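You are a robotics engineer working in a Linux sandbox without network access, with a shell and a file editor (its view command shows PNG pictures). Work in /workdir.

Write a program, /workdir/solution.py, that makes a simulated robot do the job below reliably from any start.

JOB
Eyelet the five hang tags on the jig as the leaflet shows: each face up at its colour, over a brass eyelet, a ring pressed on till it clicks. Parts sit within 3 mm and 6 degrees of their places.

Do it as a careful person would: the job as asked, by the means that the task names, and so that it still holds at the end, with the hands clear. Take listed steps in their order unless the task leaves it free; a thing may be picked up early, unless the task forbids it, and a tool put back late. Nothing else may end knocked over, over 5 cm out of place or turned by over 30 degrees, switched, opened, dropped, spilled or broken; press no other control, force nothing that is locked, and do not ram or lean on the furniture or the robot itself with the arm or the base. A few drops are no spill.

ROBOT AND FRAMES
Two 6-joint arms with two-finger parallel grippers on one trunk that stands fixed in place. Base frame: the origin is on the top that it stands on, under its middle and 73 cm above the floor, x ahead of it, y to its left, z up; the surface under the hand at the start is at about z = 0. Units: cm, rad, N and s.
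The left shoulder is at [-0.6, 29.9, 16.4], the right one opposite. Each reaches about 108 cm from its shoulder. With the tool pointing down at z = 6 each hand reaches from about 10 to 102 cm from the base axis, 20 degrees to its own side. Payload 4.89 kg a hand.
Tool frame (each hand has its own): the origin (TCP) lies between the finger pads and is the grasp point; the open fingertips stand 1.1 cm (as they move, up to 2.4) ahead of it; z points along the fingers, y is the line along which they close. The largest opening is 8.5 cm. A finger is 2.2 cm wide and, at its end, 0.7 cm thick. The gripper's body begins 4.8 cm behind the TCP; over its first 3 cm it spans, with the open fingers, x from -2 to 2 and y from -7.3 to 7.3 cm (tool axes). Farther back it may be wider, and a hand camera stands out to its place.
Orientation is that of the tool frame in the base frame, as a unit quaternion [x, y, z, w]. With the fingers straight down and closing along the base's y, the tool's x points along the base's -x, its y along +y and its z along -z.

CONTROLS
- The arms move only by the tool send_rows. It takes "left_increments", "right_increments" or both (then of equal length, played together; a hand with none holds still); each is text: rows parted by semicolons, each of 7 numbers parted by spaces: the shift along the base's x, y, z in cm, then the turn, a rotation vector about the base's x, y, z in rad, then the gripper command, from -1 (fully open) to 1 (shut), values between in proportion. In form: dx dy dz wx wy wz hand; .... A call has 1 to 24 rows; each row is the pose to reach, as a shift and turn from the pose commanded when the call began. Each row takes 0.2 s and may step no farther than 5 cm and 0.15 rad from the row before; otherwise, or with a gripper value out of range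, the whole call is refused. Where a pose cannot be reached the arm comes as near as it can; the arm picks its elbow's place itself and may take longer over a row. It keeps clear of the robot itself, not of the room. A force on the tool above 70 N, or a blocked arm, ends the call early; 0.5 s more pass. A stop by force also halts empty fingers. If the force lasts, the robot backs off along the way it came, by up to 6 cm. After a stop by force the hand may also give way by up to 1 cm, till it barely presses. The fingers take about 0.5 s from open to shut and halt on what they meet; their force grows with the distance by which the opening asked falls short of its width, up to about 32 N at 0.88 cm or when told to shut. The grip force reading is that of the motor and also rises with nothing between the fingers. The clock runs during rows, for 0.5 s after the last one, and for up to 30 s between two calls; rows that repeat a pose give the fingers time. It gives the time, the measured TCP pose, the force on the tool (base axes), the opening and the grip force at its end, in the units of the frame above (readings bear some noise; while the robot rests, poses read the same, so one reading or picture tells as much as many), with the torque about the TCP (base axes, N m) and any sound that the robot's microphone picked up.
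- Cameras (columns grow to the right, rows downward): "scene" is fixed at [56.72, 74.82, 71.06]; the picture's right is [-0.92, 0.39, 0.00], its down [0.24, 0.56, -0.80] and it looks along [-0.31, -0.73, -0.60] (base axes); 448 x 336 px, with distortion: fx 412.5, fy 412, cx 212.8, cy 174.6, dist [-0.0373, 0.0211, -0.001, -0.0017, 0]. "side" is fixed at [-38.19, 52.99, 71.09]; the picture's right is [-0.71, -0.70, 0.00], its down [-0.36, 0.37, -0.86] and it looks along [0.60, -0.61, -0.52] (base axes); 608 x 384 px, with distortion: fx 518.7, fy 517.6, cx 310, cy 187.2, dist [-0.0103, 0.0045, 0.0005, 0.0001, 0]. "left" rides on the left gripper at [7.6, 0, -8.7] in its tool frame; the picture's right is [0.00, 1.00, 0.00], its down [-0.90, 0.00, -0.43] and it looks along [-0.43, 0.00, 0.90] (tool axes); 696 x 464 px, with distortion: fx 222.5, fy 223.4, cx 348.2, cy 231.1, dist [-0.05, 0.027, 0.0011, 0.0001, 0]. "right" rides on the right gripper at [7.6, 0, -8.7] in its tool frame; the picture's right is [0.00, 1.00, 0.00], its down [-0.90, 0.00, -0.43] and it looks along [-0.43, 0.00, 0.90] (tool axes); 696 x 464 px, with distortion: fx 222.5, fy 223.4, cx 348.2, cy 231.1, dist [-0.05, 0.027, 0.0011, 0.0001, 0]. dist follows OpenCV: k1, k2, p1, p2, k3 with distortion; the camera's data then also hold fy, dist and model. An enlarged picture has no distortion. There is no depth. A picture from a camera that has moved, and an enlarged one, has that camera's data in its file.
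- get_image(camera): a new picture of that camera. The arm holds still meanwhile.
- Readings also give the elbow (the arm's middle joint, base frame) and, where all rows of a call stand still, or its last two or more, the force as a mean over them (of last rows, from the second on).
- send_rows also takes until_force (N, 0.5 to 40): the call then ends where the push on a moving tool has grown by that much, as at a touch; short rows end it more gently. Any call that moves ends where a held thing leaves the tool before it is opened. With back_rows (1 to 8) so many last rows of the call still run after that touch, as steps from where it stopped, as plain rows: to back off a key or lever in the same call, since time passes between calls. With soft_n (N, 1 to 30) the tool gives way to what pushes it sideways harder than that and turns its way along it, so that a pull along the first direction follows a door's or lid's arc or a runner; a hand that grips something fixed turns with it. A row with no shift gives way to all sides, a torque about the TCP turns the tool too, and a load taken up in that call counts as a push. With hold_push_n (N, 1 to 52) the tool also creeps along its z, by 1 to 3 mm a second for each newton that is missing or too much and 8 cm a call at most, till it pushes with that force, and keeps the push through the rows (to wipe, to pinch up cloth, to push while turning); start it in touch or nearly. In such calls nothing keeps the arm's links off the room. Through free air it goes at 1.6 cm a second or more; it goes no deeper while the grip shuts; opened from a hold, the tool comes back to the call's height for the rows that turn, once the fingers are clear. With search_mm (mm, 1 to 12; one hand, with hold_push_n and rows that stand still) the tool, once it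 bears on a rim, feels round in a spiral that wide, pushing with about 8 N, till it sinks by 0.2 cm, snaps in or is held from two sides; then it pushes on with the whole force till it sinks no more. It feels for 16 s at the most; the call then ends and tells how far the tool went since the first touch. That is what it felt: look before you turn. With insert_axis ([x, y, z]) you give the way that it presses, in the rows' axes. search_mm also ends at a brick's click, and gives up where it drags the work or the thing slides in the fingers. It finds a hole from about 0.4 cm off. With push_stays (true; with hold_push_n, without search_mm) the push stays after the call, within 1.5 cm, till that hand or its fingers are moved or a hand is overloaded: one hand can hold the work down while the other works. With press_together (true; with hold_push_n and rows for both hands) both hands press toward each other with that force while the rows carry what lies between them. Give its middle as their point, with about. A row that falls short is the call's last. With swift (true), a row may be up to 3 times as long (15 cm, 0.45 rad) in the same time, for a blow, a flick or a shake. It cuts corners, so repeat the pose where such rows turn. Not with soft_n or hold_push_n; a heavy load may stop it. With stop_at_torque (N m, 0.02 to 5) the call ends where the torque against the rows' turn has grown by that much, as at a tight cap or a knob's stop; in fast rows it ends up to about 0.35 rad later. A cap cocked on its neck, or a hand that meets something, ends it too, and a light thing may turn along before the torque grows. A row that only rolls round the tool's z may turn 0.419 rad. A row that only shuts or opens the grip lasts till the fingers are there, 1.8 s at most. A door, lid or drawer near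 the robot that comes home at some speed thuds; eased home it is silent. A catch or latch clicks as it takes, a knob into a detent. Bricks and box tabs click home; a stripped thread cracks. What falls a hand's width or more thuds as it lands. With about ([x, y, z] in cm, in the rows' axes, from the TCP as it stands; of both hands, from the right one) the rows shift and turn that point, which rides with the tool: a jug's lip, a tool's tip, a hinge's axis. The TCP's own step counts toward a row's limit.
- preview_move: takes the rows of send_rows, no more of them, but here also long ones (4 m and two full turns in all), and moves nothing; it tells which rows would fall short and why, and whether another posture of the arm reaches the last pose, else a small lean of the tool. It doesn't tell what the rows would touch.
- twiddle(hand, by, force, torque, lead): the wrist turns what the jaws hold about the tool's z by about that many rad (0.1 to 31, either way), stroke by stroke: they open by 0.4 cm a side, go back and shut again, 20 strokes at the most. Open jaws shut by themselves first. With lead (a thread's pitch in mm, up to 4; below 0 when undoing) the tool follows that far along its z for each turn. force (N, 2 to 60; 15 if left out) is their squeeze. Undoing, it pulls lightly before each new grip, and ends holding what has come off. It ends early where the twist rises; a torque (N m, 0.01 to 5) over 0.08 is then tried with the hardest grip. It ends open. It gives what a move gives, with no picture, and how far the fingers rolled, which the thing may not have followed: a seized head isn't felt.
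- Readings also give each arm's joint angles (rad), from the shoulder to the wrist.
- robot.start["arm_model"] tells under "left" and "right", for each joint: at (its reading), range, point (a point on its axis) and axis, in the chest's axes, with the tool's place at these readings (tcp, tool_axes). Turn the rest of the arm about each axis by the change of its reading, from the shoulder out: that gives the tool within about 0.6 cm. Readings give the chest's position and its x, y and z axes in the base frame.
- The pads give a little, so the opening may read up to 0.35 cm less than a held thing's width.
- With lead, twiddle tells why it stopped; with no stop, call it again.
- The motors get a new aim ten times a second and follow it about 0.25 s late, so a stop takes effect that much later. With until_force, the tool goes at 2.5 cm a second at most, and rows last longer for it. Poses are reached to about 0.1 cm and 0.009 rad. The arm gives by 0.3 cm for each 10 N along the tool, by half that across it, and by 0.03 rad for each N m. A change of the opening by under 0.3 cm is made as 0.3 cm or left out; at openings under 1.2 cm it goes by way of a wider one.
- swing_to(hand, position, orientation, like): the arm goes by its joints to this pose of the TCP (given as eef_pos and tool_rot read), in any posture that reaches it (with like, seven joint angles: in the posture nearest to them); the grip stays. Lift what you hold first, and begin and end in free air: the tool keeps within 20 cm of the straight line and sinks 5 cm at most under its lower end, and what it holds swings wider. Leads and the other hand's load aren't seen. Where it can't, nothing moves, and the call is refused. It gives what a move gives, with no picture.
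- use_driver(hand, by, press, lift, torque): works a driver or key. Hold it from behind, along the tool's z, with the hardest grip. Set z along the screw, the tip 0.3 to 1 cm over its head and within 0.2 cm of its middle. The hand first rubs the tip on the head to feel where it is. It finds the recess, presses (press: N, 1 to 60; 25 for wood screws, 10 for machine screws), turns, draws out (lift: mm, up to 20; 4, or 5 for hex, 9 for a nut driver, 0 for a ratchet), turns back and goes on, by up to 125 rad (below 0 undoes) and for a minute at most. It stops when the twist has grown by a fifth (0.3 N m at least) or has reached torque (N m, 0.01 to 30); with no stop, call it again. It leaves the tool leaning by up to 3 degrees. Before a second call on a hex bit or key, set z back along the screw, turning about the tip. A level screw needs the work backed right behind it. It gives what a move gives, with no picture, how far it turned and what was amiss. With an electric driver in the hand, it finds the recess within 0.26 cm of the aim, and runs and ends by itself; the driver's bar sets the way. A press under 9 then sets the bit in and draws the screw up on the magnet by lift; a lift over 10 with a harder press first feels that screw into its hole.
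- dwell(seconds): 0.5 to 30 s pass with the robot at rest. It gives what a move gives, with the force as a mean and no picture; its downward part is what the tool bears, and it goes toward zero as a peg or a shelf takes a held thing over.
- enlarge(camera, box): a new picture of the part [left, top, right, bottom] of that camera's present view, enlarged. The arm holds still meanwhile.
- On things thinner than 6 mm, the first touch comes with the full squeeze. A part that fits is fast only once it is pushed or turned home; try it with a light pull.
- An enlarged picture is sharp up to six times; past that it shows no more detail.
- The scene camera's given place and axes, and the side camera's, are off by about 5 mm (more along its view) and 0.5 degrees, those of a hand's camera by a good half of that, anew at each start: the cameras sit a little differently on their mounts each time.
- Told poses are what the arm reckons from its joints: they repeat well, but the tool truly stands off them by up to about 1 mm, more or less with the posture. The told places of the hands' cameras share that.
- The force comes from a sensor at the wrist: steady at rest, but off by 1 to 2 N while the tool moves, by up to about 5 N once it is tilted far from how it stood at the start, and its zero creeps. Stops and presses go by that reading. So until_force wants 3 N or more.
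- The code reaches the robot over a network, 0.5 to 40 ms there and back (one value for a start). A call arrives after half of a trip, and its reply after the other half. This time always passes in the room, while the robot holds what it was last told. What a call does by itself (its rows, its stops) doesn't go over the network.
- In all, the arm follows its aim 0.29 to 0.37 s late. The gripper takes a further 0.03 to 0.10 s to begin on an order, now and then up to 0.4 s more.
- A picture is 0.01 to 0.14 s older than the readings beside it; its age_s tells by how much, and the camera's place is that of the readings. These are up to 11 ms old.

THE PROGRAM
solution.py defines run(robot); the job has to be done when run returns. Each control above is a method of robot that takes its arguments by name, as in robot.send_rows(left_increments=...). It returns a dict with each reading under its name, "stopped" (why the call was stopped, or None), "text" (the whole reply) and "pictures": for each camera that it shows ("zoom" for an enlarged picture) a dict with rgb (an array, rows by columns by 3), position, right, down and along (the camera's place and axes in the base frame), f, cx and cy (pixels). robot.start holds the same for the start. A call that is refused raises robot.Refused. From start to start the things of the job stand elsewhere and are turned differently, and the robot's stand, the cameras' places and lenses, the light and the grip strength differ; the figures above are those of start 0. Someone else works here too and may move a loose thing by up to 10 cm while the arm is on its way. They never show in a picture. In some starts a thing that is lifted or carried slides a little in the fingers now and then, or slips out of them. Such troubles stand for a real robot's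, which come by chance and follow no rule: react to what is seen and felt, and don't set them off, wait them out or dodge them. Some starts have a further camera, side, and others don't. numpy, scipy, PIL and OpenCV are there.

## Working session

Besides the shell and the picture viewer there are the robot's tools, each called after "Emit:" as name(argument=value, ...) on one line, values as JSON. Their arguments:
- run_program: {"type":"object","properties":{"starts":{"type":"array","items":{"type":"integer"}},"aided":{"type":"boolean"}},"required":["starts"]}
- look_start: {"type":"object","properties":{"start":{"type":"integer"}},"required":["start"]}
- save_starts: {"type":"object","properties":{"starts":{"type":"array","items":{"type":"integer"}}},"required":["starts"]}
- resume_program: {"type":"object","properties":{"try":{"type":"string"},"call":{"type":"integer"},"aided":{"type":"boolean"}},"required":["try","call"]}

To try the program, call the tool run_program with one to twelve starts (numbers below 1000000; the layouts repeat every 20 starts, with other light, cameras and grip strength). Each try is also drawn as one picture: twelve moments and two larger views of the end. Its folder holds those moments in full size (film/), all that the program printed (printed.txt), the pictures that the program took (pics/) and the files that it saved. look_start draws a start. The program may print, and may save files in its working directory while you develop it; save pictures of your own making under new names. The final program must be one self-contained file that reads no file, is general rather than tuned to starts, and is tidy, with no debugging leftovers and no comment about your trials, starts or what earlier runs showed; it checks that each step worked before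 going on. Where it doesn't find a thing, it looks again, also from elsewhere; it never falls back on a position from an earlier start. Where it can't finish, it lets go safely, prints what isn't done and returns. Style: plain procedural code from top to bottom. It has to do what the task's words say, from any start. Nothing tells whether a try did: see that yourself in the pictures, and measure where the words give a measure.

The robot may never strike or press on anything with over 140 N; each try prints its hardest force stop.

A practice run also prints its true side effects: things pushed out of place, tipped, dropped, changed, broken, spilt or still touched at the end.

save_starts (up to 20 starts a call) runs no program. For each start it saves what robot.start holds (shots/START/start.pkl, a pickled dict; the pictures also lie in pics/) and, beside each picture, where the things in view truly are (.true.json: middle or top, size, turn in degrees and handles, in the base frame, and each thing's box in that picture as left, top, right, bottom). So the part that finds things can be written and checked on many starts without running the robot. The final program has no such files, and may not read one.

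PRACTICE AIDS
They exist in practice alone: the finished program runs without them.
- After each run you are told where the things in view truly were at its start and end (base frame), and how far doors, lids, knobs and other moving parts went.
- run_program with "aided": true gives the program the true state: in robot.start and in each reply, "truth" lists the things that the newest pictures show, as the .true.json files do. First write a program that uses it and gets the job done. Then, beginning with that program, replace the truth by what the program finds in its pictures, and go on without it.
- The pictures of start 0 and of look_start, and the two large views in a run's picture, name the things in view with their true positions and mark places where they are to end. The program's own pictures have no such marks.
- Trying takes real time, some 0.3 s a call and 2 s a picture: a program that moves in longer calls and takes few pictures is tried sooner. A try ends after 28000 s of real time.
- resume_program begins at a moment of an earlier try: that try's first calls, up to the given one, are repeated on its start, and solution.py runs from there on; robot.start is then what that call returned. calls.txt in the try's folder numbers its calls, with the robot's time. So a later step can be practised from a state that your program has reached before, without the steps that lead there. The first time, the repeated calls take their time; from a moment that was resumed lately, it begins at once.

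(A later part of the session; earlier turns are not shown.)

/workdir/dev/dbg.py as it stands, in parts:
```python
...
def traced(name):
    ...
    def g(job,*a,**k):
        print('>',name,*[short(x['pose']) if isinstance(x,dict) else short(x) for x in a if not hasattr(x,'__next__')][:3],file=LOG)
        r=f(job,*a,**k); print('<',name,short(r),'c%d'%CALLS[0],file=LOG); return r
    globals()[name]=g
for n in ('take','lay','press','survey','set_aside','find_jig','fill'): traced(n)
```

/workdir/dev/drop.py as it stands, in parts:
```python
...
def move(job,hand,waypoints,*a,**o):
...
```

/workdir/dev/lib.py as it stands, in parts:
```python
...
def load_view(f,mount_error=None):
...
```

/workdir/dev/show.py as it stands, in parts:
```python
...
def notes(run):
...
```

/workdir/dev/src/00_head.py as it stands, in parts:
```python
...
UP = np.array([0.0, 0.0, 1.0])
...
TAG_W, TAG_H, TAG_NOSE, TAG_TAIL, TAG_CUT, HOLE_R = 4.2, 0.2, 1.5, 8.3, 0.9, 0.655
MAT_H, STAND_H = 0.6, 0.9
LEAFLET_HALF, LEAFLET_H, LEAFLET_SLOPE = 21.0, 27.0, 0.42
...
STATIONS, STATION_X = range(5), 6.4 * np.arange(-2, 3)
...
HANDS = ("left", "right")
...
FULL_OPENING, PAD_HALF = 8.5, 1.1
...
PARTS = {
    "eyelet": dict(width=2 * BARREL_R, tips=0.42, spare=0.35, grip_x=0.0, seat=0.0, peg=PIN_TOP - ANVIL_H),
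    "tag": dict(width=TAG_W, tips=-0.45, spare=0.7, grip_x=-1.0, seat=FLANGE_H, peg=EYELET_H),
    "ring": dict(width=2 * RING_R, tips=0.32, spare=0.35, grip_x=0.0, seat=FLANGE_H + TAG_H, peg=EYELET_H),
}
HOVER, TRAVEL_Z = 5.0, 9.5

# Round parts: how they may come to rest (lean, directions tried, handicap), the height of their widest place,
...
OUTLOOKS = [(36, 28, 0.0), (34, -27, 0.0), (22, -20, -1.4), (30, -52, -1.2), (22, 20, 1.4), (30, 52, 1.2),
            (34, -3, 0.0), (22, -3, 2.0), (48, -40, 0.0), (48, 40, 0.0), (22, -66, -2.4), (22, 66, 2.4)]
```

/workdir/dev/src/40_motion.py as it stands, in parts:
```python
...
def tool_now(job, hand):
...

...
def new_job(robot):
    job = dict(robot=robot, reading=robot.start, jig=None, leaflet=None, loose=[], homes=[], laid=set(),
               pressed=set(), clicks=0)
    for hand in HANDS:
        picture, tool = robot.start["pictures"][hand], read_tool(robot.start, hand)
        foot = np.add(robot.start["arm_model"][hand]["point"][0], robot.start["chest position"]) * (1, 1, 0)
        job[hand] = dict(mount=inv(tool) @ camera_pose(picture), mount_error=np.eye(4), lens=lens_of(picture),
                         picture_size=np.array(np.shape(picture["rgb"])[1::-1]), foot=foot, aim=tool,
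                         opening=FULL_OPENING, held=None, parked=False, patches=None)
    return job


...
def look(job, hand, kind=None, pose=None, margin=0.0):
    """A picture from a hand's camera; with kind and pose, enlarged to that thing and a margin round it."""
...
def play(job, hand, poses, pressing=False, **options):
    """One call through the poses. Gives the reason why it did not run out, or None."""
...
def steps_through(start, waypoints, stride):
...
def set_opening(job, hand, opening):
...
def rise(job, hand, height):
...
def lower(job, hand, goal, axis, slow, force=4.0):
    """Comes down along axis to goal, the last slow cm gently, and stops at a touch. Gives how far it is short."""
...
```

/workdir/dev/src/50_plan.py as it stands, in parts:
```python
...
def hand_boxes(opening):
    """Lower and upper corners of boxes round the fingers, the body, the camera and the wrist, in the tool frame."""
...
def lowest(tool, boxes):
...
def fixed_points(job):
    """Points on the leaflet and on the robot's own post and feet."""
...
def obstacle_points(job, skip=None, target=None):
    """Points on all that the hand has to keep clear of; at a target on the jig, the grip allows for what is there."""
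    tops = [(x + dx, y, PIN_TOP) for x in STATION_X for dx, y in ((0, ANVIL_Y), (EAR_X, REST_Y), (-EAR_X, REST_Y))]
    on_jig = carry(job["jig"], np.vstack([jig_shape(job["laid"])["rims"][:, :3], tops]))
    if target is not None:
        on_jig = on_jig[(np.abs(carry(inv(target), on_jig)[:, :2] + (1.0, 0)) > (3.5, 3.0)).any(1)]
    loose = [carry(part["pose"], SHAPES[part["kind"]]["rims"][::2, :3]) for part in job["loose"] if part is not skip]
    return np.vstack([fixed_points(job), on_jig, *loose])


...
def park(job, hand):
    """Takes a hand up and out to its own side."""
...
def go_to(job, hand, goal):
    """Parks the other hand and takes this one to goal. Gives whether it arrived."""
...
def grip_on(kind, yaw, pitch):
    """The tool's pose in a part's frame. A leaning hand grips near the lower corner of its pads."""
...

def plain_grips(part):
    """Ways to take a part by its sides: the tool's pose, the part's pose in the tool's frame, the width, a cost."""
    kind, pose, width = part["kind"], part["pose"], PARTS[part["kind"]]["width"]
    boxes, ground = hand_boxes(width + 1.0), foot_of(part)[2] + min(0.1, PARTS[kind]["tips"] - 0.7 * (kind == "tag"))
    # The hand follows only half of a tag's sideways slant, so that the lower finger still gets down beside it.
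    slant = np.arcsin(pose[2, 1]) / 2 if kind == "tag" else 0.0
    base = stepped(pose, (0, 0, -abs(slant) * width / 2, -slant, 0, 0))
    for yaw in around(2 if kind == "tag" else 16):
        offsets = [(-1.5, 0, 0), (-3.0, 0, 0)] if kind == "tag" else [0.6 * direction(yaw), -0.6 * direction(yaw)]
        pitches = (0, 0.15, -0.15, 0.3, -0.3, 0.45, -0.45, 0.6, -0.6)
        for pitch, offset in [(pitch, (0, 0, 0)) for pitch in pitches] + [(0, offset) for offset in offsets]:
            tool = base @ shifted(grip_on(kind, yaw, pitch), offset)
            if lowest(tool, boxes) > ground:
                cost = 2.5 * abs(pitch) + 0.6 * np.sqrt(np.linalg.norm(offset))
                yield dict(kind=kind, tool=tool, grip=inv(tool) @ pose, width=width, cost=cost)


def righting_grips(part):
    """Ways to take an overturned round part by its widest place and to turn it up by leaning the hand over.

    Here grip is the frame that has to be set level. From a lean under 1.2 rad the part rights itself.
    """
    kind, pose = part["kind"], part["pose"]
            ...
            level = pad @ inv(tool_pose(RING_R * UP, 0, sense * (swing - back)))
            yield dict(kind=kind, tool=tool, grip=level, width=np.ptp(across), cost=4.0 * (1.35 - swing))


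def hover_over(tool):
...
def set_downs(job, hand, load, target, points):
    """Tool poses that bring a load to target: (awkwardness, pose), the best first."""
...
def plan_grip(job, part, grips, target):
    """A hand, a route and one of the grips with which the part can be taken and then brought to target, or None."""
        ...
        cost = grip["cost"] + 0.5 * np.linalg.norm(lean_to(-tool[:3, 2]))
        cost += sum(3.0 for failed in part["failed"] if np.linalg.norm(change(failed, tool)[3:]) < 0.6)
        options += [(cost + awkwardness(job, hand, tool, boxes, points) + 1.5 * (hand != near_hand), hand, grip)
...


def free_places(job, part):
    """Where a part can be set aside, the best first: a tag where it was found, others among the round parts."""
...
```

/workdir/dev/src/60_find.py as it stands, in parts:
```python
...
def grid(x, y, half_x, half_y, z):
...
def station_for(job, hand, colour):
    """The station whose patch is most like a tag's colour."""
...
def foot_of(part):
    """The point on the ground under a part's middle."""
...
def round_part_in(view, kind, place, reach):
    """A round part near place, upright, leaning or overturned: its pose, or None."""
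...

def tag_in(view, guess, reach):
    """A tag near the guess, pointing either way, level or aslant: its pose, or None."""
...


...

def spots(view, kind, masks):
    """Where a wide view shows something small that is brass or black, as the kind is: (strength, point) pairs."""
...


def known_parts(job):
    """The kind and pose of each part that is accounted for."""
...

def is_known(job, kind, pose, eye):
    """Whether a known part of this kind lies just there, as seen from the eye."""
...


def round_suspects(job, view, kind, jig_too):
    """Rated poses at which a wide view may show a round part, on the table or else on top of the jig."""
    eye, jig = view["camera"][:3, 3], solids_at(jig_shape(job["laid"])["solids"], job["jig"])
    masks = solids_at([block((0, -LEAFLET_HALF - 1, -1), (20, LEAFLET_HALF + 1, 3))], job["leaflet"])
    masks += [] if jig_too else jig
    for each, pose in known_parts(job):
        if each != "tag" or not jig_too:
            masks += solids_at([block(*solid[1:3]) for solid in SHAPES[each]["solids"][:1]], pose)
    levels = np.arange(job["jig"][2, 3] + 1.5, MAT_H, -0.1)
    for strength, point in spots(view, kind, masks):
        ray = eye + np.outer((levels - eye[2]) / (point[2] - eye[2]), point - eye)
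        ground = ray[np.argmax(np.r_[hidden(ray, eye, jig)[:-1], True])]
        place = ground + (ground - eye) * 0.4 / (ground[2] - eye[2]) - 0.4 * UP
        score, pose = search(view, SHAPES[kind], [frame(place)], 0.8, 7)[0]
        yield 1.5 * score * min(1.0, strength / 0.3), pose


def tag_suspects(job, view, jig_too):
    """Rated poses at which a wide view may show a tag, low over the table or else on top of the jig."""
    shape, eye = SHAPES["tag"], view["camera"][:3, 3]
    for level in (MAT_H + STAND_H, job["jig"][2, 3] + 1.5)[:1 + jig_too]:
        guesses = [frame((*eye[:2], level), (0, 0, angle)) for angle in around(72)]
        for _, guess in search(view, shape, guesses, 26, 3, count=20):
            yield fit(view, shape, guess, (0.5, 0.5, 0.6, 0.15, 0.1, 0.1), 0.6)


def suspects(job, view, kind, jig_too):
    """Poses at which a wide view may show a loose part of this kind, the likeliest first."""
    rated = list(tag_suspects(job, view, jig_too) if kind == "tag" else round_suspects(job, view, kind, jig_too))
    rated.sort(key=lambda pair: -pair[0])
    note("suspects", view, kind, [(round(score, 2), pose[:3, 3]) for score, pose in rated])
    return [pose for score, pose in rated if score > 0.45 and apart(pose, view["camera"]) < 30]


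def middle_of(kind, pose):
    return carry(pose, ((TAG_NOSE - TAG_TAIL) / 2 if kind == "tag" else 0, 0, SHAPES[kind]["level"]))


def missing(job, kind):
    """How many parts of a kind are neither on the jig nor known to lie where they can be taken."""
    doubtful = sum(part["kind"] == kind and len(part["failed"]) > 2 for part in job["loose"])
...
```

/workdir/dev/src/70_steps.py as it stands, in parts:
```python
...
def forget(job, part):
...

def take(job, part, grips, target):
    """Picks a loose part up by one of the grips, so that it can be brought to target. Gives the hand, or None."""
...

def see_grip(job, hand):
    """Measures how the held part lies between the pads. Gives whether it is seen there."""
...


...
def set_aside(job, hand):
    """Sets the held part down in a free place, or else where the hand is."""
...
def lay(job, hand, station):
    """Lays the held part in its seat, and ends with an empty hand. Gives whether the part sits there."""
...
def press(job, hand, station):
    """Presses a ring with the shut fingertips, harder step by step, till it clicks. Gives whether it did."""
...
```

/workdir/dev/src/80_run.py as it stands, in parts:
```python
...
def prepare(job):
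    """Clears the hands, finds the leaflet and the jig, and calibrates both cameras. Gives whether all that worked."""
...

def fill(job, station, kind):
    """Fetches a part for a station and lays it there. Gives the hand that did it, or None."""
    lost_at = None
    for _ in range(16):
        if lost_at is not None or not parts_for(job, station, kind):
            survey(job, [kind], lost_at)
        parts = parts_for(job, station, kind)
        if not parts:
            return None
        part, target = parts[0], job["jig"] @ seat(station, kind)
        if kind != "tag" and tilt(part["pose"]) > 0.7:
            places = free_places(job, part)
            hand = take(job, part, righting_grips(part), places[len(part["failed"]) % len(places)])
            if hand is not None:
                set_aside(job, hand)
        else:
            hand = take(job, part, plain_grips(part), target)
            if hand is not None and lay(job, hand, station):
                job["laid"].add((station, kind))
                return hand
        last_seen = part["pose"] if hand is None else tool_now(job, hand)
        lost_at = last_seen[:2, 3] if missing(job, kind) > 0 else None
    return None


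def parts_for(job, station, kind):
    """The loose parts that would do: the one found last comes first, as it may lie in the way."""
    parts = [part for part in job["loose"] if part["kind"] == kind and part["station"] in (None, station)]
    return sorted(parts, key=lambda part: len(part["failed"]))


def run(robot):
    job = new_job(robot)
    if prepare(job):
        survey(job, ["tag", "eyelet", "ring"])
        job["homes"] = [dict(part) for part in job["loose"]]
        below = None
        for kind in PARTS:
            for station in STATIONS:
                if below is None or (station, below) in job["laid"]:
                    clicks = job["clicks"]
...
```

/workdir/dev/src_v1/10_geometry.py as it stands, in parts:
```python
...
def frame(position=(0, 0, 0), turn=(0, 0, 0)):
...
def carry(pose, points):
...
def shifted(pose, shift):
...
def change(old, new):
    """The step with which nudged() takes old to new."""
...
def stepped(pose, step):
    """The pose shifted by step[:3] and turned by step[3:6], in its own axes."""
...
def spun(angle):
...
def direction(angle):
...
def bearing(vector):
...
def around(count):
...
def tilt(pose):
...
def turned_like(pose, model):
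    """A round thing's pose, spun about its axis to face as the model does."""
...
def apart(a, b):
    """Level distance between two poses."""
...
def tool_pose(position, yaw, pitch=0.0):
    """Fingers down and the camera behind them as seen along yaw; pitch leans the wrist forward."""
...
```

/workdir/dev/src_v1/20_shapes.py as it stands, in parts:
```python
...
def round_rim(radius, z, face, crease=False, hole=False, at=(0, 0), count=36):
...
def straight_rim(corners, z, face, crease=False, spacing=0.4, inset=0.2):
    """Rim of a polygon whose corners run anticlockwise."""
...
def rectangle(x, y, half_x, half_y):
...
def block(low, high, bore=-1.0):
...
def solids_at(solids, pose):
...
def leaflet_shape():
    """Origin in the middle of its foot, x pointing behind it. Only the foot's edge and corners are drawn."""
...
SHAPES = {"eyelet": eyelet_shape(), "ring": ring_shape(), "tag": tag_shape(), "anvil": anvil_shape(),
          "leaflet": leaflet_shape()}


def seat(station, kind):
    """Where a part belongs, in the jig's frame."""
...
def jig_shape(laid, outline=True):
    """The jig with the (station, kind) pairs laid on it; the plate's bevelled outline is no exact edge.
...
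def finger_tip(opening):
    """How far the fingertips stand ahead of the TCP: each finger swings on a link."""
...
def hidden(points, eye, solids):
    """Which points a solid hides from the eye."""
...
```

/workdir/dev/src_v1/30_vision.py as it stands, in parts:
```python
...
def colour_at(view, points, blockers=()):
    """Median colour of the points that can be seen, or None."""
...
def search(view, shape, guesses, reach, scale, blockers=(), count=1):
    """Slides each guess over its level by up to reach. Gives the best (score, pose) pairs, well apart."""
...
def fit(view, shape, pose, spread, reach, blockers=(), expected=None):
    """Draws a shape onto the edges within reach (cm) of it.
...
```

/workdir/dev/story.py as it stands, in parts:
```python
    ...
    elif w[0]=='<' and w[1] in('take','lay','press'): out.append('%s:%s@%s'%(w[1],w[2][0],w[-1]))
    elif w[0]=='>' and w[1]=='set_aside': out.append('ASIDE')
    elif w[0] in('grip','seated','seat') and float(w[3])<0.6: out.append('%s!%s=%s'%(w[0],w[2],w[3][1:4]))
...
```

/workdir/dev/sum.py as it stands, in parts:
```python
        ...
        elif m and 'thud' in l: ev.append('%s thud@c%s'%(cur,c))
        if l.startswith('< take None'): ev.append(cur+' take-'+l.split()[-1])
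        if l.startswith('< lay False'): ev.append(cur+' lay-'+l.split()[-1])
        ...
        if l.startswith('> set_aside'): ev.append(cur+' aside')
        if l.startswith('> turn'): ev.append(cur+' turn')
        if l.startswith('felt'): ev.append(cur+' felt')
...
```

View /workdir/dev/m.png

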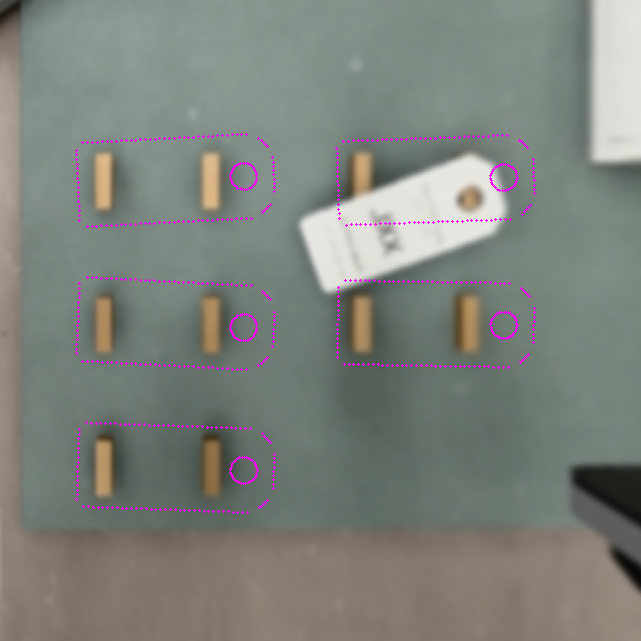

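```bash
cd /workdir; cat > dev/ed.py <<'E'
def sub(p,a,b,new):
    p='/workdir/dev/src/'+p; s=open(p).read(); i=s.index(a); j=s.index(b,i) if b else len(s)
    open(p,'w').write(s[:i]+new+s[j:])
def rep(p,a,new,n=1):
    p='/workdir/dev/src/'+p; s=open(p).read(); assert s.count(a)==n,(p,a,s.count(a)); open(p,'w').write(s.replace(a,new))
E
python3 - <<'E'
exec(open('/workdir/dev/ed.py').read())
rep('00_head.py','MAT_H, STAND_H = 0.6, 0.9','MAT_H, STAND_H, STAND_BARS, BAR_HALF = 0.6, 0.9, (-1.65, -7.0), (0.4, 1.4)')
rep('40_motion.py','loose=[], homes=[], laid=set(),\n               pressed=set(), clicks=0)','loose=[], homes=[], failed=[],\n               laid=set(), pressed=set(), clicks=0)')
rep('20_shapes.py','''          "leaflet": leaflet_shape()}''','''          "leaflet": leaflet_shape()}
TAG_HOLE = dict(SHAPES["tag"], rims=np.vstack([round_rim(HOLE_R, z, face, hole=True) for z, face in ((0, -1), (TAG_H, 1))]))''')

p='50_plan.py'
rep(p,'''    return np.vstack([fixed_points(job), on_jig, *loose])''','''    bars = np.vstack([straight_rim(rectangle(x, 0, *BAR_HALF), -0.1, 1)[:, :3] for x in STAND_BARS])
    stands = [carry(home["pose"], bars) for home in job["homes"] if home["kind"] == "tag"]
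    return np.vstack([fixed_points(job), on_jig, *loose, *stands])''')
sub(p,'def plain_grips','def righting_grips','''def round_grips(part):
    """Ways to take an upright round part: the tool's pose, the part's pose in the tool's frame, the width, a cost."""
    kind, pose, width = part["kind"], part["pose"], PARTS[part["kind"]]["width"]
    boxes = hand_boxes(width + 1.0)
    for yaw in around(16):
        for pitch, offset in [(pitch, 0.0) for pitch in PITCHES] + [(0.0, 0.6), (0.0, -0.6)]:
            tool = pose @ shifted(grip_on(kind, yaw, pitch), offset * direction(yaw))
            if lowest(tool, boxes) > foot_of(part)[2] + 0.05:
                yield dict(kind=kind, tool=tool, grip=inv(tool) @ pose, width=width, sink=0.0,
                           cost=2.5 * abs(pitch) + 0.7 * abs(offset))


def tag_grips(part):
    """Ways to take a tag by its long edges. Over something else, the hand sinks the last bit only as far as it can."""
    pose = part["pose"]
    # The hand follows only half of a sideways slant, so that the lower finger still gets down beside the tag.
    slant = np.arcsin(pose[2, 1]) / 2
    base = stepped(pose, (0, 0, -abs(slant) * TAG_W / 2, -slant, 0, 0))
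    for yaw in around(2):
        for pitch in PITCHES[:5]:
            for back in (0.0, 1.0, 2.0, 3.0, 4.0):
                for sink in (0.0, 0.75):
                    tool = shifted(base @ shifted(grip_on("tag", yaw, pitch), (-back, 0, 0)), sink * UP)
                    yield dict(kind="tag", tool=tool, grip=inv(shifted(tool, -sink * UP)) @ pose, width=TAG_W,
                               sink=sink, cost=3.5 * abs(pitch) + 0.25 * back + 1.5 * sink)


''')
rep(p,'yield dict(kind=kind, tool=tool, grip=level, width=np.ptp(across), cost=4.0 * (1.35 - swing))','yield dict(kind=kind, tool=tool, grip=level, width=np.ptp(across), sink=0.0, cost=4.0 * (1.35 - swing))')
rep(p,'''        cost += sum(3.0 for failed in part["failed"] if np.linalg.norm(change(failed, tool)[3:]) < 0.6)''',
'''        cost += sum(1.5 for failed in job["failed"] if apart(failed, tool) < 1.2 and abs(failed[:3, 1] @ tool[:3, 1]) > 0.85)''')
rep('00_head.py','HOVER, TRAVEL_Z = 5.0, 9.5','HOVER, TRAVEL_Z = 5.0, 9.5\nPITCHES = (0.0, 0.15, -0.15, 0.3, -0.3, 0.45, -0.45, 0.6, -0.6)')

p='60_find.py'
sub(p,'def tag_in','def spots','''def tag_in(view, guess, reach, blockers):
    """A tag near the guess, pointing either way, level or aslant: its pose, or None."""
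    shape, best = SHAPES["tag"], (0.0, None)
    level, back = frame(middle_of("tag", guess), (0, 0, bearing(guess[:3, 0]))), frame(-middle_of("tag", np.eye(4)))
    for slant in [(roll, pitch, 0) for pitch in (0, 0.3, -0.3) for roll in (0, 0.4, -0.4)]:
        for turn in (0, np.pi):
            if best[0] < 0.85:
                guesses = [level @ spun(turn + angle) @ frame(turn=slant) @ back for angle in np.linspace(-.12, .12, 7)]
                start = search(view, shape, guesses, reach, 5, blockers)[0][1]
                score, pose = fit(view, shape, start, (0.4, 0.4, 0.5, 0.2, 0.1, 0.05), 0.4, blockers)
                hole = fit(view, TAG_HOLE, pose, (0.05, 0.05, 0.05, 1e-3, 1e-3, 1e-3), 0.0, blockers)[0]
                best = max(best, (score * min(1.0, 0.4 + hole), pose), key=lambda pair: pair[0])
    note("tag", view, *best)
    return best[1] if best[0] > 0.7 else None


def tag_station(job, hand, view, pose, blockers):
    """The station to which the colour at a tag's pose belongs, or None where that is hidden."""
    colour = colour_at(view, carry(pose, grid(-3.5, 0, 4.2, 1.8, TAG_H)), blockers)
    return None if colour is None else station_for(job, hand, colour)


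def tag_blockers(job, skip=None):
    """What may hide a tag, set a little low so that it doesn't hide one that lies on it."""
    solids = solids_at(jig_shape(job["laid"])["solids"], job["jig"])
    for part in job["loose"]:
        solids += solids_at(SHAPES["tag"]["solids"], part["pose"]) if part["kind"] == "tag" and part is not skip else []
    return solids_at(solids, frame(-0.15 * UP))


def look_closely(job, hand, kind, guess, skip=None):
    """An enlarged look at a loose part within a centimetre of the guess. Gives the part, or None."""
    view = look(job, hand, kind, guess, 1.3)
    if kind != "tag":
        pose = round_part_in(view, kind, foot_of(dict(kind=kind, pose=guess)), 1.0)
        return None if pose is None else dict(kind=kind, pose=pose, station=None)
    blockers = tag_blockers(job, skip)
    pose = tag_in(view, guess, 1.0, blockers)
    station = None if pose is None else tag_station(job, hand, view, pose, blockers)
    return None if station is None else dict(kind=kind, pose=pose, station=station)


''')
sub(p,'def is_known','def round_suspects','''def is_new(job, part, eye):
    """Whether a part is none of the known ones: a tag by its colour, a round part by where the eye sees it."""
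    if part["kind"] == "tag":
        taken = [each["station"] for each in job["loose"]] + [station for station, kind in job["laid"] if kind == "tag"]
        return part["station"] not in [None] + taken
    sight = middle_of(part["kind"], part["pose"]) - eye
    return all(np.linalg.norm(np.cross(middle_of(kind, pose) - eye, sight)) > 1.3 * np.linalg.norm(sight)
               for kind, pose in known_parts(job) if kind == part["kind"])


''')
sub(p,'def round_suspects',None,'''def round_suspects(job, view, kind, jig_too):
    """Where a wide view may show a round part, on the table or else on top of the jig: (score, part) pairs."""
    eye, jig = view["camera"][:3, 3], solids_at(jig_shape(job["laid"])["solids"], job["jig"])
    masks = solids_at([block((0, -LEAFLET_HALF - 1, -1), (20, LEAFLET_HALF + 1, 3))], job["leaflet"])
    masks += [] if jig_too else jig
    for each, pose in known_parts(job):
        if each != "tag" or not jig_too:
            masks += solids_at([block(*solid[1:3]) for solid in SHAPES[each]["solids"][:1]], pose)
    levels = np.arange(job["jig"][2, 3] + 1.5, MAT_H, -0.1)
    for strength, point in spots(view, kind, masks):
        ray = eye + np.outer((levels - eye[2]) / (point[2] - eye[2]), point - eye)
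        ground = ray[np.argmax(np.r_[hidden(ray, eye, jig)[:-1], True])]
        place = ground + (ground - eye) * 0.4 / (ground[2] - eye[2]) - 0.4 * UP
        score, pose = search(view, SHAPES[kind], [frame(place)], 0.8, 7)[0]
        yield 1.5 * score * min(1.0, strength / 0.3), dict(kind=kind, pose=pose)


def tag_suspects(job, hand, view, jig_too):
    """Where a wide view may show a tag, low over the table or else on top of the jig: (score, part) pairs."""
    shape, eye, blockers = SHAPES["tag"], view["camera"][:3, 3], tag_blockers(job)
    for level in (MAT_H + STAND_H, job["jig"][2, 3] + 1.5)[:1 + jig_too]:
        guesses = [frame((*eye[:2], level), (0, 0, angle)) for angle in around(72)]
        for _, guess in search(view, shape, guesses, 26, 3, count=20):
            score, pose = fit(view, shape, guess, (0.5, 0.5, 0.6, 0.15, 0.1, 0.1), 0.6, blockers)
            yield score - 0.15, dict(kind="tag", pose=pose, station=tag_station(job, hand, view, pose, blockers))


def middle_of(kind, pose):
    return carry(pose, ((TAG_NOSE - TAG_TAIL) / 2 if kind == "tag" else 0, 0, SHAPES[kind]["level"]))


def failures(job, part):
    """How often the hand has failed at the place where a part lies."""
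    middle = frame(middle_of(part["kind"], part["pose"]))
    return sum(apart(failed, middle) < 0.5 * SHAPES[part["kind"]]["size"] + 1.0 for failed in job["failed"])


def missing(job, kind):
    """How many parts of a kind are neither on the jig nor known to lie somewhere."""
    return len(STATIONS) - sum(each == kind for each, _ in known_parts(job))


def note_parts(job, hand, view, kind, jig_too):
    """Takes a close look at what a wide view suggests, the likeliest first, and notes the parts that are new."""
    eye, tried = view["camera"][:3, 3], []
    rated = tag_suspects(job, hand, view, jig_too) if kind == "tag" else round_suspects(job, view, kind, jig_too)
    rated = sorted(rated, key=lambda pair: -pair[0])
    note("suspects", view, kind, [(round(score, 2), guess["pose"][:3, 3]) for score, guess in rated])
    for score, guess in rated:
        middle = middle_of(kind, guess["pose"])
        worth = score > 0.45 and apart(guess["pose"], view["camera"]) < 30 and is_new(job, guess, eye)
        if worth and missing(job, kind) > 0 and len(tried) < 8 and all(np.linalg.norm(middle - at) > 1.5 for at in tried):
            tried.append(middle)
            part = look_closely(job, hand, kind, guess["pose"])
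            if part is not None and is_new(job, part, eye):
                job["loose"].insert(0, part)


def survey(job, kinds, near=None):
    """Looks over the table, from one place after another, till all parts of these kinds are accounted for."""
    outlooks = OUTLOOKS
    if near is not None:
        outlooks = [(*near, yaw) for yaw in (0.0, 2.0, -2.0)] + sorted(OUTLOOKS, key=lambda at: np.hypot(*at[:2] - near))
    for x, y, yaw in outlooks:
        wanted = [kind for kind in kinds if missing(job, kind) > 0]
        hand = "left" if y > 0 else "right"
        job[hand]["opening"] = FULL_OPENING
        if wanted and go_to(job, hand, tool_pose((x, y, 22 if near is None else 17), yaw)):
            view = look(job, hand)
            for kind in wanted:
                note_parts(job, hand, view, kind, near is not None)
''')

p='70_steps.py'
sub(p,'def take','def see_grip','''def take(job, part, hand, poses, grip):
    """Picks a loose part up as planned. Gives whether the hand holds it; the part stays noted only if it was seen."""
    kind, tool, width, was = part["kind"], grip["tool"], grip["width"], part["pose"]
    job[hand]["opening"] = width + 2.0
    if move(job, hand, poses):
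        job["failed"].append(tool)
        return False
    seen = look_closely(job, hand, kind, was, part)
    if seen is not None and seen["station"] == part["station"]:
        part["pose"] = seen["pose"] if kind == "tag" else turned_like(seen["pose"], was)
        if np.linalg.norm(change(was, part["pose"]) / (0.7, 0.7, 2, 0.15, 0.15, 0.15)) > 1:
            return False
    forget(job, part)
    tool = shifted(part["pose"] @ inv(was) @ tool, -grip["sink"] * UP)
    if part["pose"] is not was:
        job[hand]["opening"] = width + 1.0
        if not move(job, hand, [shifted(tool, 3 * UP)]) and lower(job, hand, tool, UP, 1.5) < PARTS[kind]["spare"]:
            in_hand = inv(tool_now(job, hand)) @ tool @ grip["grip"]
            job[hand]["held"] = dict(part, width=width, grip=shifted(in_hand, (0, -in_hand[1, 3], 0)))
            if abs(set_opening(job, hand, max(0.0, width - 0.9)) - width + 0.05) > 0.4:
                job[hand]["held"] = None
                set_opening(job, hand, width + 0.75)
        rise(job, hand, HOVER)
    if job[hand]["held"] is None:
        job["failed"].append(tool)
    return job[hand]["held"] is not None


def room_round(part, shift, points):
    """How much level room a part would have round it after a shift; less than none where things lie under it."""
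    body = SHAPES[part["kind"]]["rims"][:, :3]
    near = points[(points[:, 2] > foot_of(part)[2] + 0.1) & (points[:, 2] < 6)]
    level = frame(part["pose"][:3, 3] + shift, (0, 0, bearing(part["pose"][:3, 0])))
    local = carry(inv(level), near)[:, :2]
    return np.maximum(body[:, :2].min(0) - local, local - body[:, :2].max(0)).max(1).min(initial=1.8)


def slide_clear(job, part):
    """Slides a part that can't be gripped where it lies toward more room, under the shut fingertips."""
    kind, points = part["kind"], obstacle_points(job, skip=part)
    way = max((direction(angle) for angle in around(16)),
              key=lambda way: sum(room_round(part, reach * way, points) for reach in (1.0, 2.0, 3.0, 3.0)))
    top = middle_of(kind, part["pose"]) + (0.0 if kind == "tag" else SHAPES[kind]["level"]) * UP
    fingertips = dict(kind=None, grip=inv(tool_pose(finger_tip(0) * UP, 0)), width=0.0)
    job["failed"].append(frame(top))
    for hand in HANDS if top[1] > 0 else HANDS[::-1]:
        for _, tool in set_downs(job, hand, fingertips, frame(top + 0.5 * UP), points)[:3]:
            job[hand]["opening"] = 0.0
            if go_to(job, hand, hover_over(tool)):
                if lower(job, hand, shifted(tool, -1.2 * UP), UP, 2.4) > 0.15:
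                    start = job[hand]["aim"]
                    play(job, hand, [start] * 3 + steps_through(start, [shifted(start, 3.0 * way)], 0.2), hold_push_n=5)
                rise(job, hand, HOVER)
                forget(job, part)
                return


''')

p='80_run.py'
sub(p,'def fill',None,'''def fill(job, station, kind):
    """Fetches a part for a station and lays it there. Gives the hand that did it, or None."""
    lost_at = None
    for _ in range(12):
        if lost_at is not None or not parts_for(job, station, kind):
            survey(job, [kind], lost_at)
        parts = parts_for(job, station, kind)
        if not parts:
            return None
        part, target = parts[0], job["jig"] @ seat(station, kind)
        overturned = kind != "tag" and tilt(part["pose"]) > 0.7
        if overturned:
            grips, target = righting_grips(part), free_places(job, part)[failures(job, part) % 6]
        else:
            grips = tag_grips(part) if kind == "tag" else round_grips(part)
        plan, last_seen = plan_grip(job, part, grips, target), part["pose"]
        if failures(job, part) % 2 and (plan is None or kind == "tag" and tilt(part["pose"]) > 0.1):
            slide_clear(job, part)
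        elif plan is None:
            job["failed"].append(frame(middle_of(kind, part["pose"])))
        elif take(job, part, *plan):
            hand = plan[0]
            if overturned:
                set_aside(job, hand)
            elif lay(job, hand, station):
                job["laid"].add((station, kind))
                return hand
            last_seen = tool_now(job, hand)
        lost_at = last_seen[:2, 3] if missing(job, kind) > 0 else None
    return None


def parts_for(job, station, kind):
    """The loose parts that would do, but for a tag under another. The one found last may lie in the way: it is first."""
    parts = [part for part in job["loose"] if part["kind"] == kind and part["station"] in (None, station)]
    if kind == "tag":
        face = grid(-3.4, 0, 4.7, 1.9, TAG_H + 0.1)
        parts = [part for part in parts
                 if not hidden(carry(part["pose"], face), 1e3 * UP, tag_blockers(job, part)).any()]
    return sorted(parts, key=lambda part: failures(job, part))


def run(robot):
    job = new_job(robot)
    if prepare(job):
        survey(job, ["tag", "eyelet", "ring"])
        job["homes"] = [dict(part) for part in job["loose"]]
        below = None
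        for kind in PARTS:
            # A second round takes up what had to wait for its neighbours.
            for station in [*STATIONS, *STATIONS]:
                if (station, kind) not in job["laid"] and (below is None or (station, below) in job["laid"]):
                    clicks = job["clicks"]
                    hand = fill(job, station, kind)
                    if kind == "ring" and hand is not None and (job["clicks"] > clicks or press(job, hand, station)):
                        job["pressed"].add(station)
            below = kind
    for hand in HANDS:
        park(job, hand)
    for station in STATIONS:
        undone = [kind + " not laid" for kind in PARTS if (station, kind) not in job["laid"]]
        if station not in job["pressed"]:
            print("Not done at station %d: %s" % (station + 1, ", ".join(undone + ["ring not pressed home"])))
''')
E
sed -i "s/for n in ('take',/for n in ('slide_clear','take',/; s/\[short(x\['pose'\]) if isinstance(x,dict) else short(x) for x in a if not hasattr(x,'__next__')\]\[:3\]/[short(x['pose']) if isinstance(x,dict) else short(x) for x in a[:2]]/" dev/dbg.py
sed -i "s/< take None/< take False/; s/if l.startswith('> turn')/if l.startswith('> slide')/; s/cur+' turn'/cur+' slide'/" dev/sum.py
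sed -i "s/    elif w\[0\]=='>' and w\[1\]=='set_aside': out.append('ASIDE')/    elif w[0]=='>' and w[1] in('set_aside','slide_clear'): out.append(w[1].upper())/" dev/story.py
cat > dev/t5.py <<'E'
exec(open('/workdir/dev/show.py').read().split("if __name__")[0])
R=[]
def note(w,v,s,p): R.append(s)
run='/workdir/runs/014_start6'; N=notes(run)
for w,i,x in N:
    if w=='tag' and x[0]>0.6:
        v=load_view(f'{run}/v{i:03d}.pkl'); t=time.time(); tag_in(v,x[1],1.0,[]); print(i,'%.2f->%.2f'%(x[0],R[-1]),end='; ')
E
python3 dev/t5.py; sed -i 's/^DROP_P=.*/DROP_P=dict(eyelet=0.4,tag=1,ring=0.4)/' dev/drop.py; bash dev/build.sh dev/dbg.py dev/drop.py
```

```text
12 0.97->0.96; 13 0.93->0.93; 14 0.97->0.97; 15 0.94->0.94; 16 0.93->0.93; 82 0.91->0.91; 84 0.67->0.62; 94 0.60->0.56; 95 0.60->0.41; 102 0.76->0.76; 106 0.63->0.56; 107 0.61->0.40; 108 0.62->0.34; 114 0.60->0.38; 115 0.85->0.86; 122 0.95->0.96; 125 0.60->0.33; 129 0.62->0.86; 132 0.61->0.41; 135 0.60->0.36; 167 0.62->0.85; 168 0.62->0.95; 169 0.76->0.76; 175 0.65->0.36; 176 0.69->0.65; 177 0.78->0.32; 178 0.98->0.98; 180 0.95->0.95; 181 0.98->0.98; 191 0.63->0.82; 200 0.77->0.54; 201 0.70->0.49; 212 0.63->0.95; 213 0.63->0.82; 216 0.71->0.30; 217 0.88->0.88; 219 0.95->0.95; 220 0.92->0.92; 221 0.86->0.86; 222 0.91->0.91; 223 0.89->0.89; 227 0.93->0.93; 229 0.91->0.91; 230 0.93->0.92; 235 0.97->0.97; 237 0.93->0.93; 238 0.98->0.97; 1638 solution.py
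```

```bash
cd /workdir; ls; ls dev dev/src; wc -l dev/src/*.py; cat dev/build.sh; cat dev/drop.py; cat dev/dbg.py
```

```text
__pycache__
dev
pics
runs
shots
solution.py
start0
dev:
base.py
build.sh
dbg.py
drop.py
ed.py
exp1.py
exp2.py
exp3.py
geo.py
geo_jig.py
geo_parts.py
lay.py
lay2.py
lib.py
m.png
m2.png
mont.py
rect.py
sc0.png
sc1.png
show.py
src
src_v1
story.py
sum.py
t1.py
t2.py
t3.py
t4.py
t5.py
t6.py

dev/src:
00_head.py
10_geometry.py
20_shapes.py
30_vision.py
40_motion.py
50_plan.py
60_find.py
70_steps.py
80_run.py
   58 dev/src/00_head.py
   82 dev/src/10_geometry.py
  172 dev/src/20_shapes.py
  181 dev/src/30_vision.py
  119 dev/src/40_motion.py
  252 dev/src/50_plan.py
  316 dev/src/60_find.py
  301 dev/src/70_steps.py
   77 dev/src/80_run.py
 1558 total
#!/bin/bash
# build.sh [extra files]: concatenates the sources (and development extras) into solution.py
cd /workdir; cat dev/src/*.py "$@" > solution.py; python3 -m py_compile solution.py && wc -l solution.py


# ---- practice only: drops parts on purpose
import random
DROP=dict(on=False,count={})
_bring=bring
def bring(job,hand,station,skip=0):
    key=(station,job[hand]['held']['kind']); n=DROP['count'].get(key,0); DROP['count'][key]=n+1
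    if 'rng' not in DROP: DROP['rng']=random.Random(int(1e4*job['jig'][0,3]))
    DROP['on']=n==0 and DROP['rng'].random()<DROP_P.get(key[1],0)
    r=_bring(job,hand,station,skip); DROP['on']=False
    return r
_move=move
def move(job,hand,waypoints,*a,**o):
    if not DROP['on']: return _move(job,hand,waypoints,*a,**o)
    DROP['on']=False
    poses=steps_through(job[hand]['aim'],waypoints,3.5)
    k=DROP['rng'].randint(1,max(1,min(len(poses)-2,18)))
    poses=poses[:k+3]
    name=hand+'_increments'; rows=rows_for(job,hand,poses)[name].split(';')
    g=float(np.clip(1-2*(job[hand]['held']['width']+1.5)/FULL_OPENING,-1,1))
    rows=[r if i<k else ' '.join(r.split()[:6]+['%.3f'%g]) for i,r in enumerate(rows)]
    r=job['reading']=job['robot'].send_rows(**{name:';'.join(rows)})
    job[hand]['aim']=tool_now(job,hand)
    print('   c%d t%.1f DROPPED row %d'%(CALLS[0],r['t'],k),np.round(poses[min(k,len(poses)-1)][:3,3],1),r.get('heard'),'left the tool',file=LOG)
    set_opening(job,hand,job[hand]['opening'])
    return 'dropped'
DROP_P=dict(eyelet=0.4,tag=1,ring=0.4)


# ---- development hooks
import pickle
np.set_printoptions(precision=3,suppress=True,linewidth=220)
LOG=open('log.txt','w',buffering=1)
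VIEWS=[]
def short(x):
    if isinstance(x,np.ndarray) and x.shape==(4,4): return '<%s %s>'%(np.round(x[:3,3],2),np.round(Rotation.from_matrix(x[:3,:3]).as_rotvec(),3))
    if isinstance(x,float): return '%.3f'%x
    if isinstance(x,(list,tuple)): return '['+' '.join(short(y) for y in x)+']'
    return str(x)
NOTES=open('notes.pkl','wb')
def note(what,view,*a):
    print(what,'' if view is None else 'v%03d'%view['id'],*[short(x) for x in a],file=LOG)
    pickle.dump((what,None if view is None else view['id'],a),NOTES); NOTES.flush()
_make_view=make_view
def make_view(picture,mount,mount_error,opening):
    v=_make_view(picture,mount,mount_error,opening); v['id']=len(VIEWS)
    p=dict(picture); p['rgb']=cv2.imencode('.png',np.asarray(picture['rgb']))[1]
    pickle.dump((p,mount,mount_error,opening),open('v%03d.pkl'%v['id'],'wb')); VIEWS.append(1)
    return v
CALLS=[0]; LAST=[None]
class Counted:
    def __init__(s,r): s.r=r; s.start=r.start; s.Refused=r.Refused
    def __getattr__(s,n):
        f=getattr(s.r,n)
        def g(**k):
            CALLS[0]+=1
            r=f(**k); LAST[0]=r
            return r
        return g
_new_job=new_job
def new_job(robot): return _new_job(Counted(robot))
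_play=play
def play(job,hand,poses,**o):
    t=_play(job,hand,poses,**o); r=job['reading']
    extra={k:v for k,v in r.items() if not any(s in k for s in ('eef_pos','tool_rot','_force','mean force','_ft_','_width','joint','_elbow','chest','truth','pictures','text','stopped')) and k!='t'}
    print('   c%d t%.1f %s n%d'%(CALLS[0],r['t'],hand[0],len(poses)),np.round(poses[-1][:3,3],2),'err',np.round(change(poses[-1],tool_now(job,hand))[:3],2),'F',r[hand+'_force'],'w',r[hand+'_width'],r[hand+'_grasp_force'],o or '',(t or '')[:90],extra or '',file=LOG)
    return t
_passable=passable
def passable(job,hand,poses):
    ok=_passable(job,hand,poses)
    if not ok: print('      preview no',hand,short(poses[-1]),len(poses),LAST[0]['text'].split('(',1)[-1][:60].replace('\n',' '),file=LOG)
    return ok
def traced(name):
    f=globals()[name]
    def g(job,*a,**k):
        print('>',name,*[short(x['pose']) if isinstance(x,dict) else short(x) for x in a[:2]],file=LOG)
        r=f(job,*a,**k); print('<',name,short(r),'c%d'%CALLS[0],file=LOG); return r
    globals()[name]=g
for n in ('slide_clear','take','lay','press','survey','set_aside','find_jig','fill'): traced(n)
```

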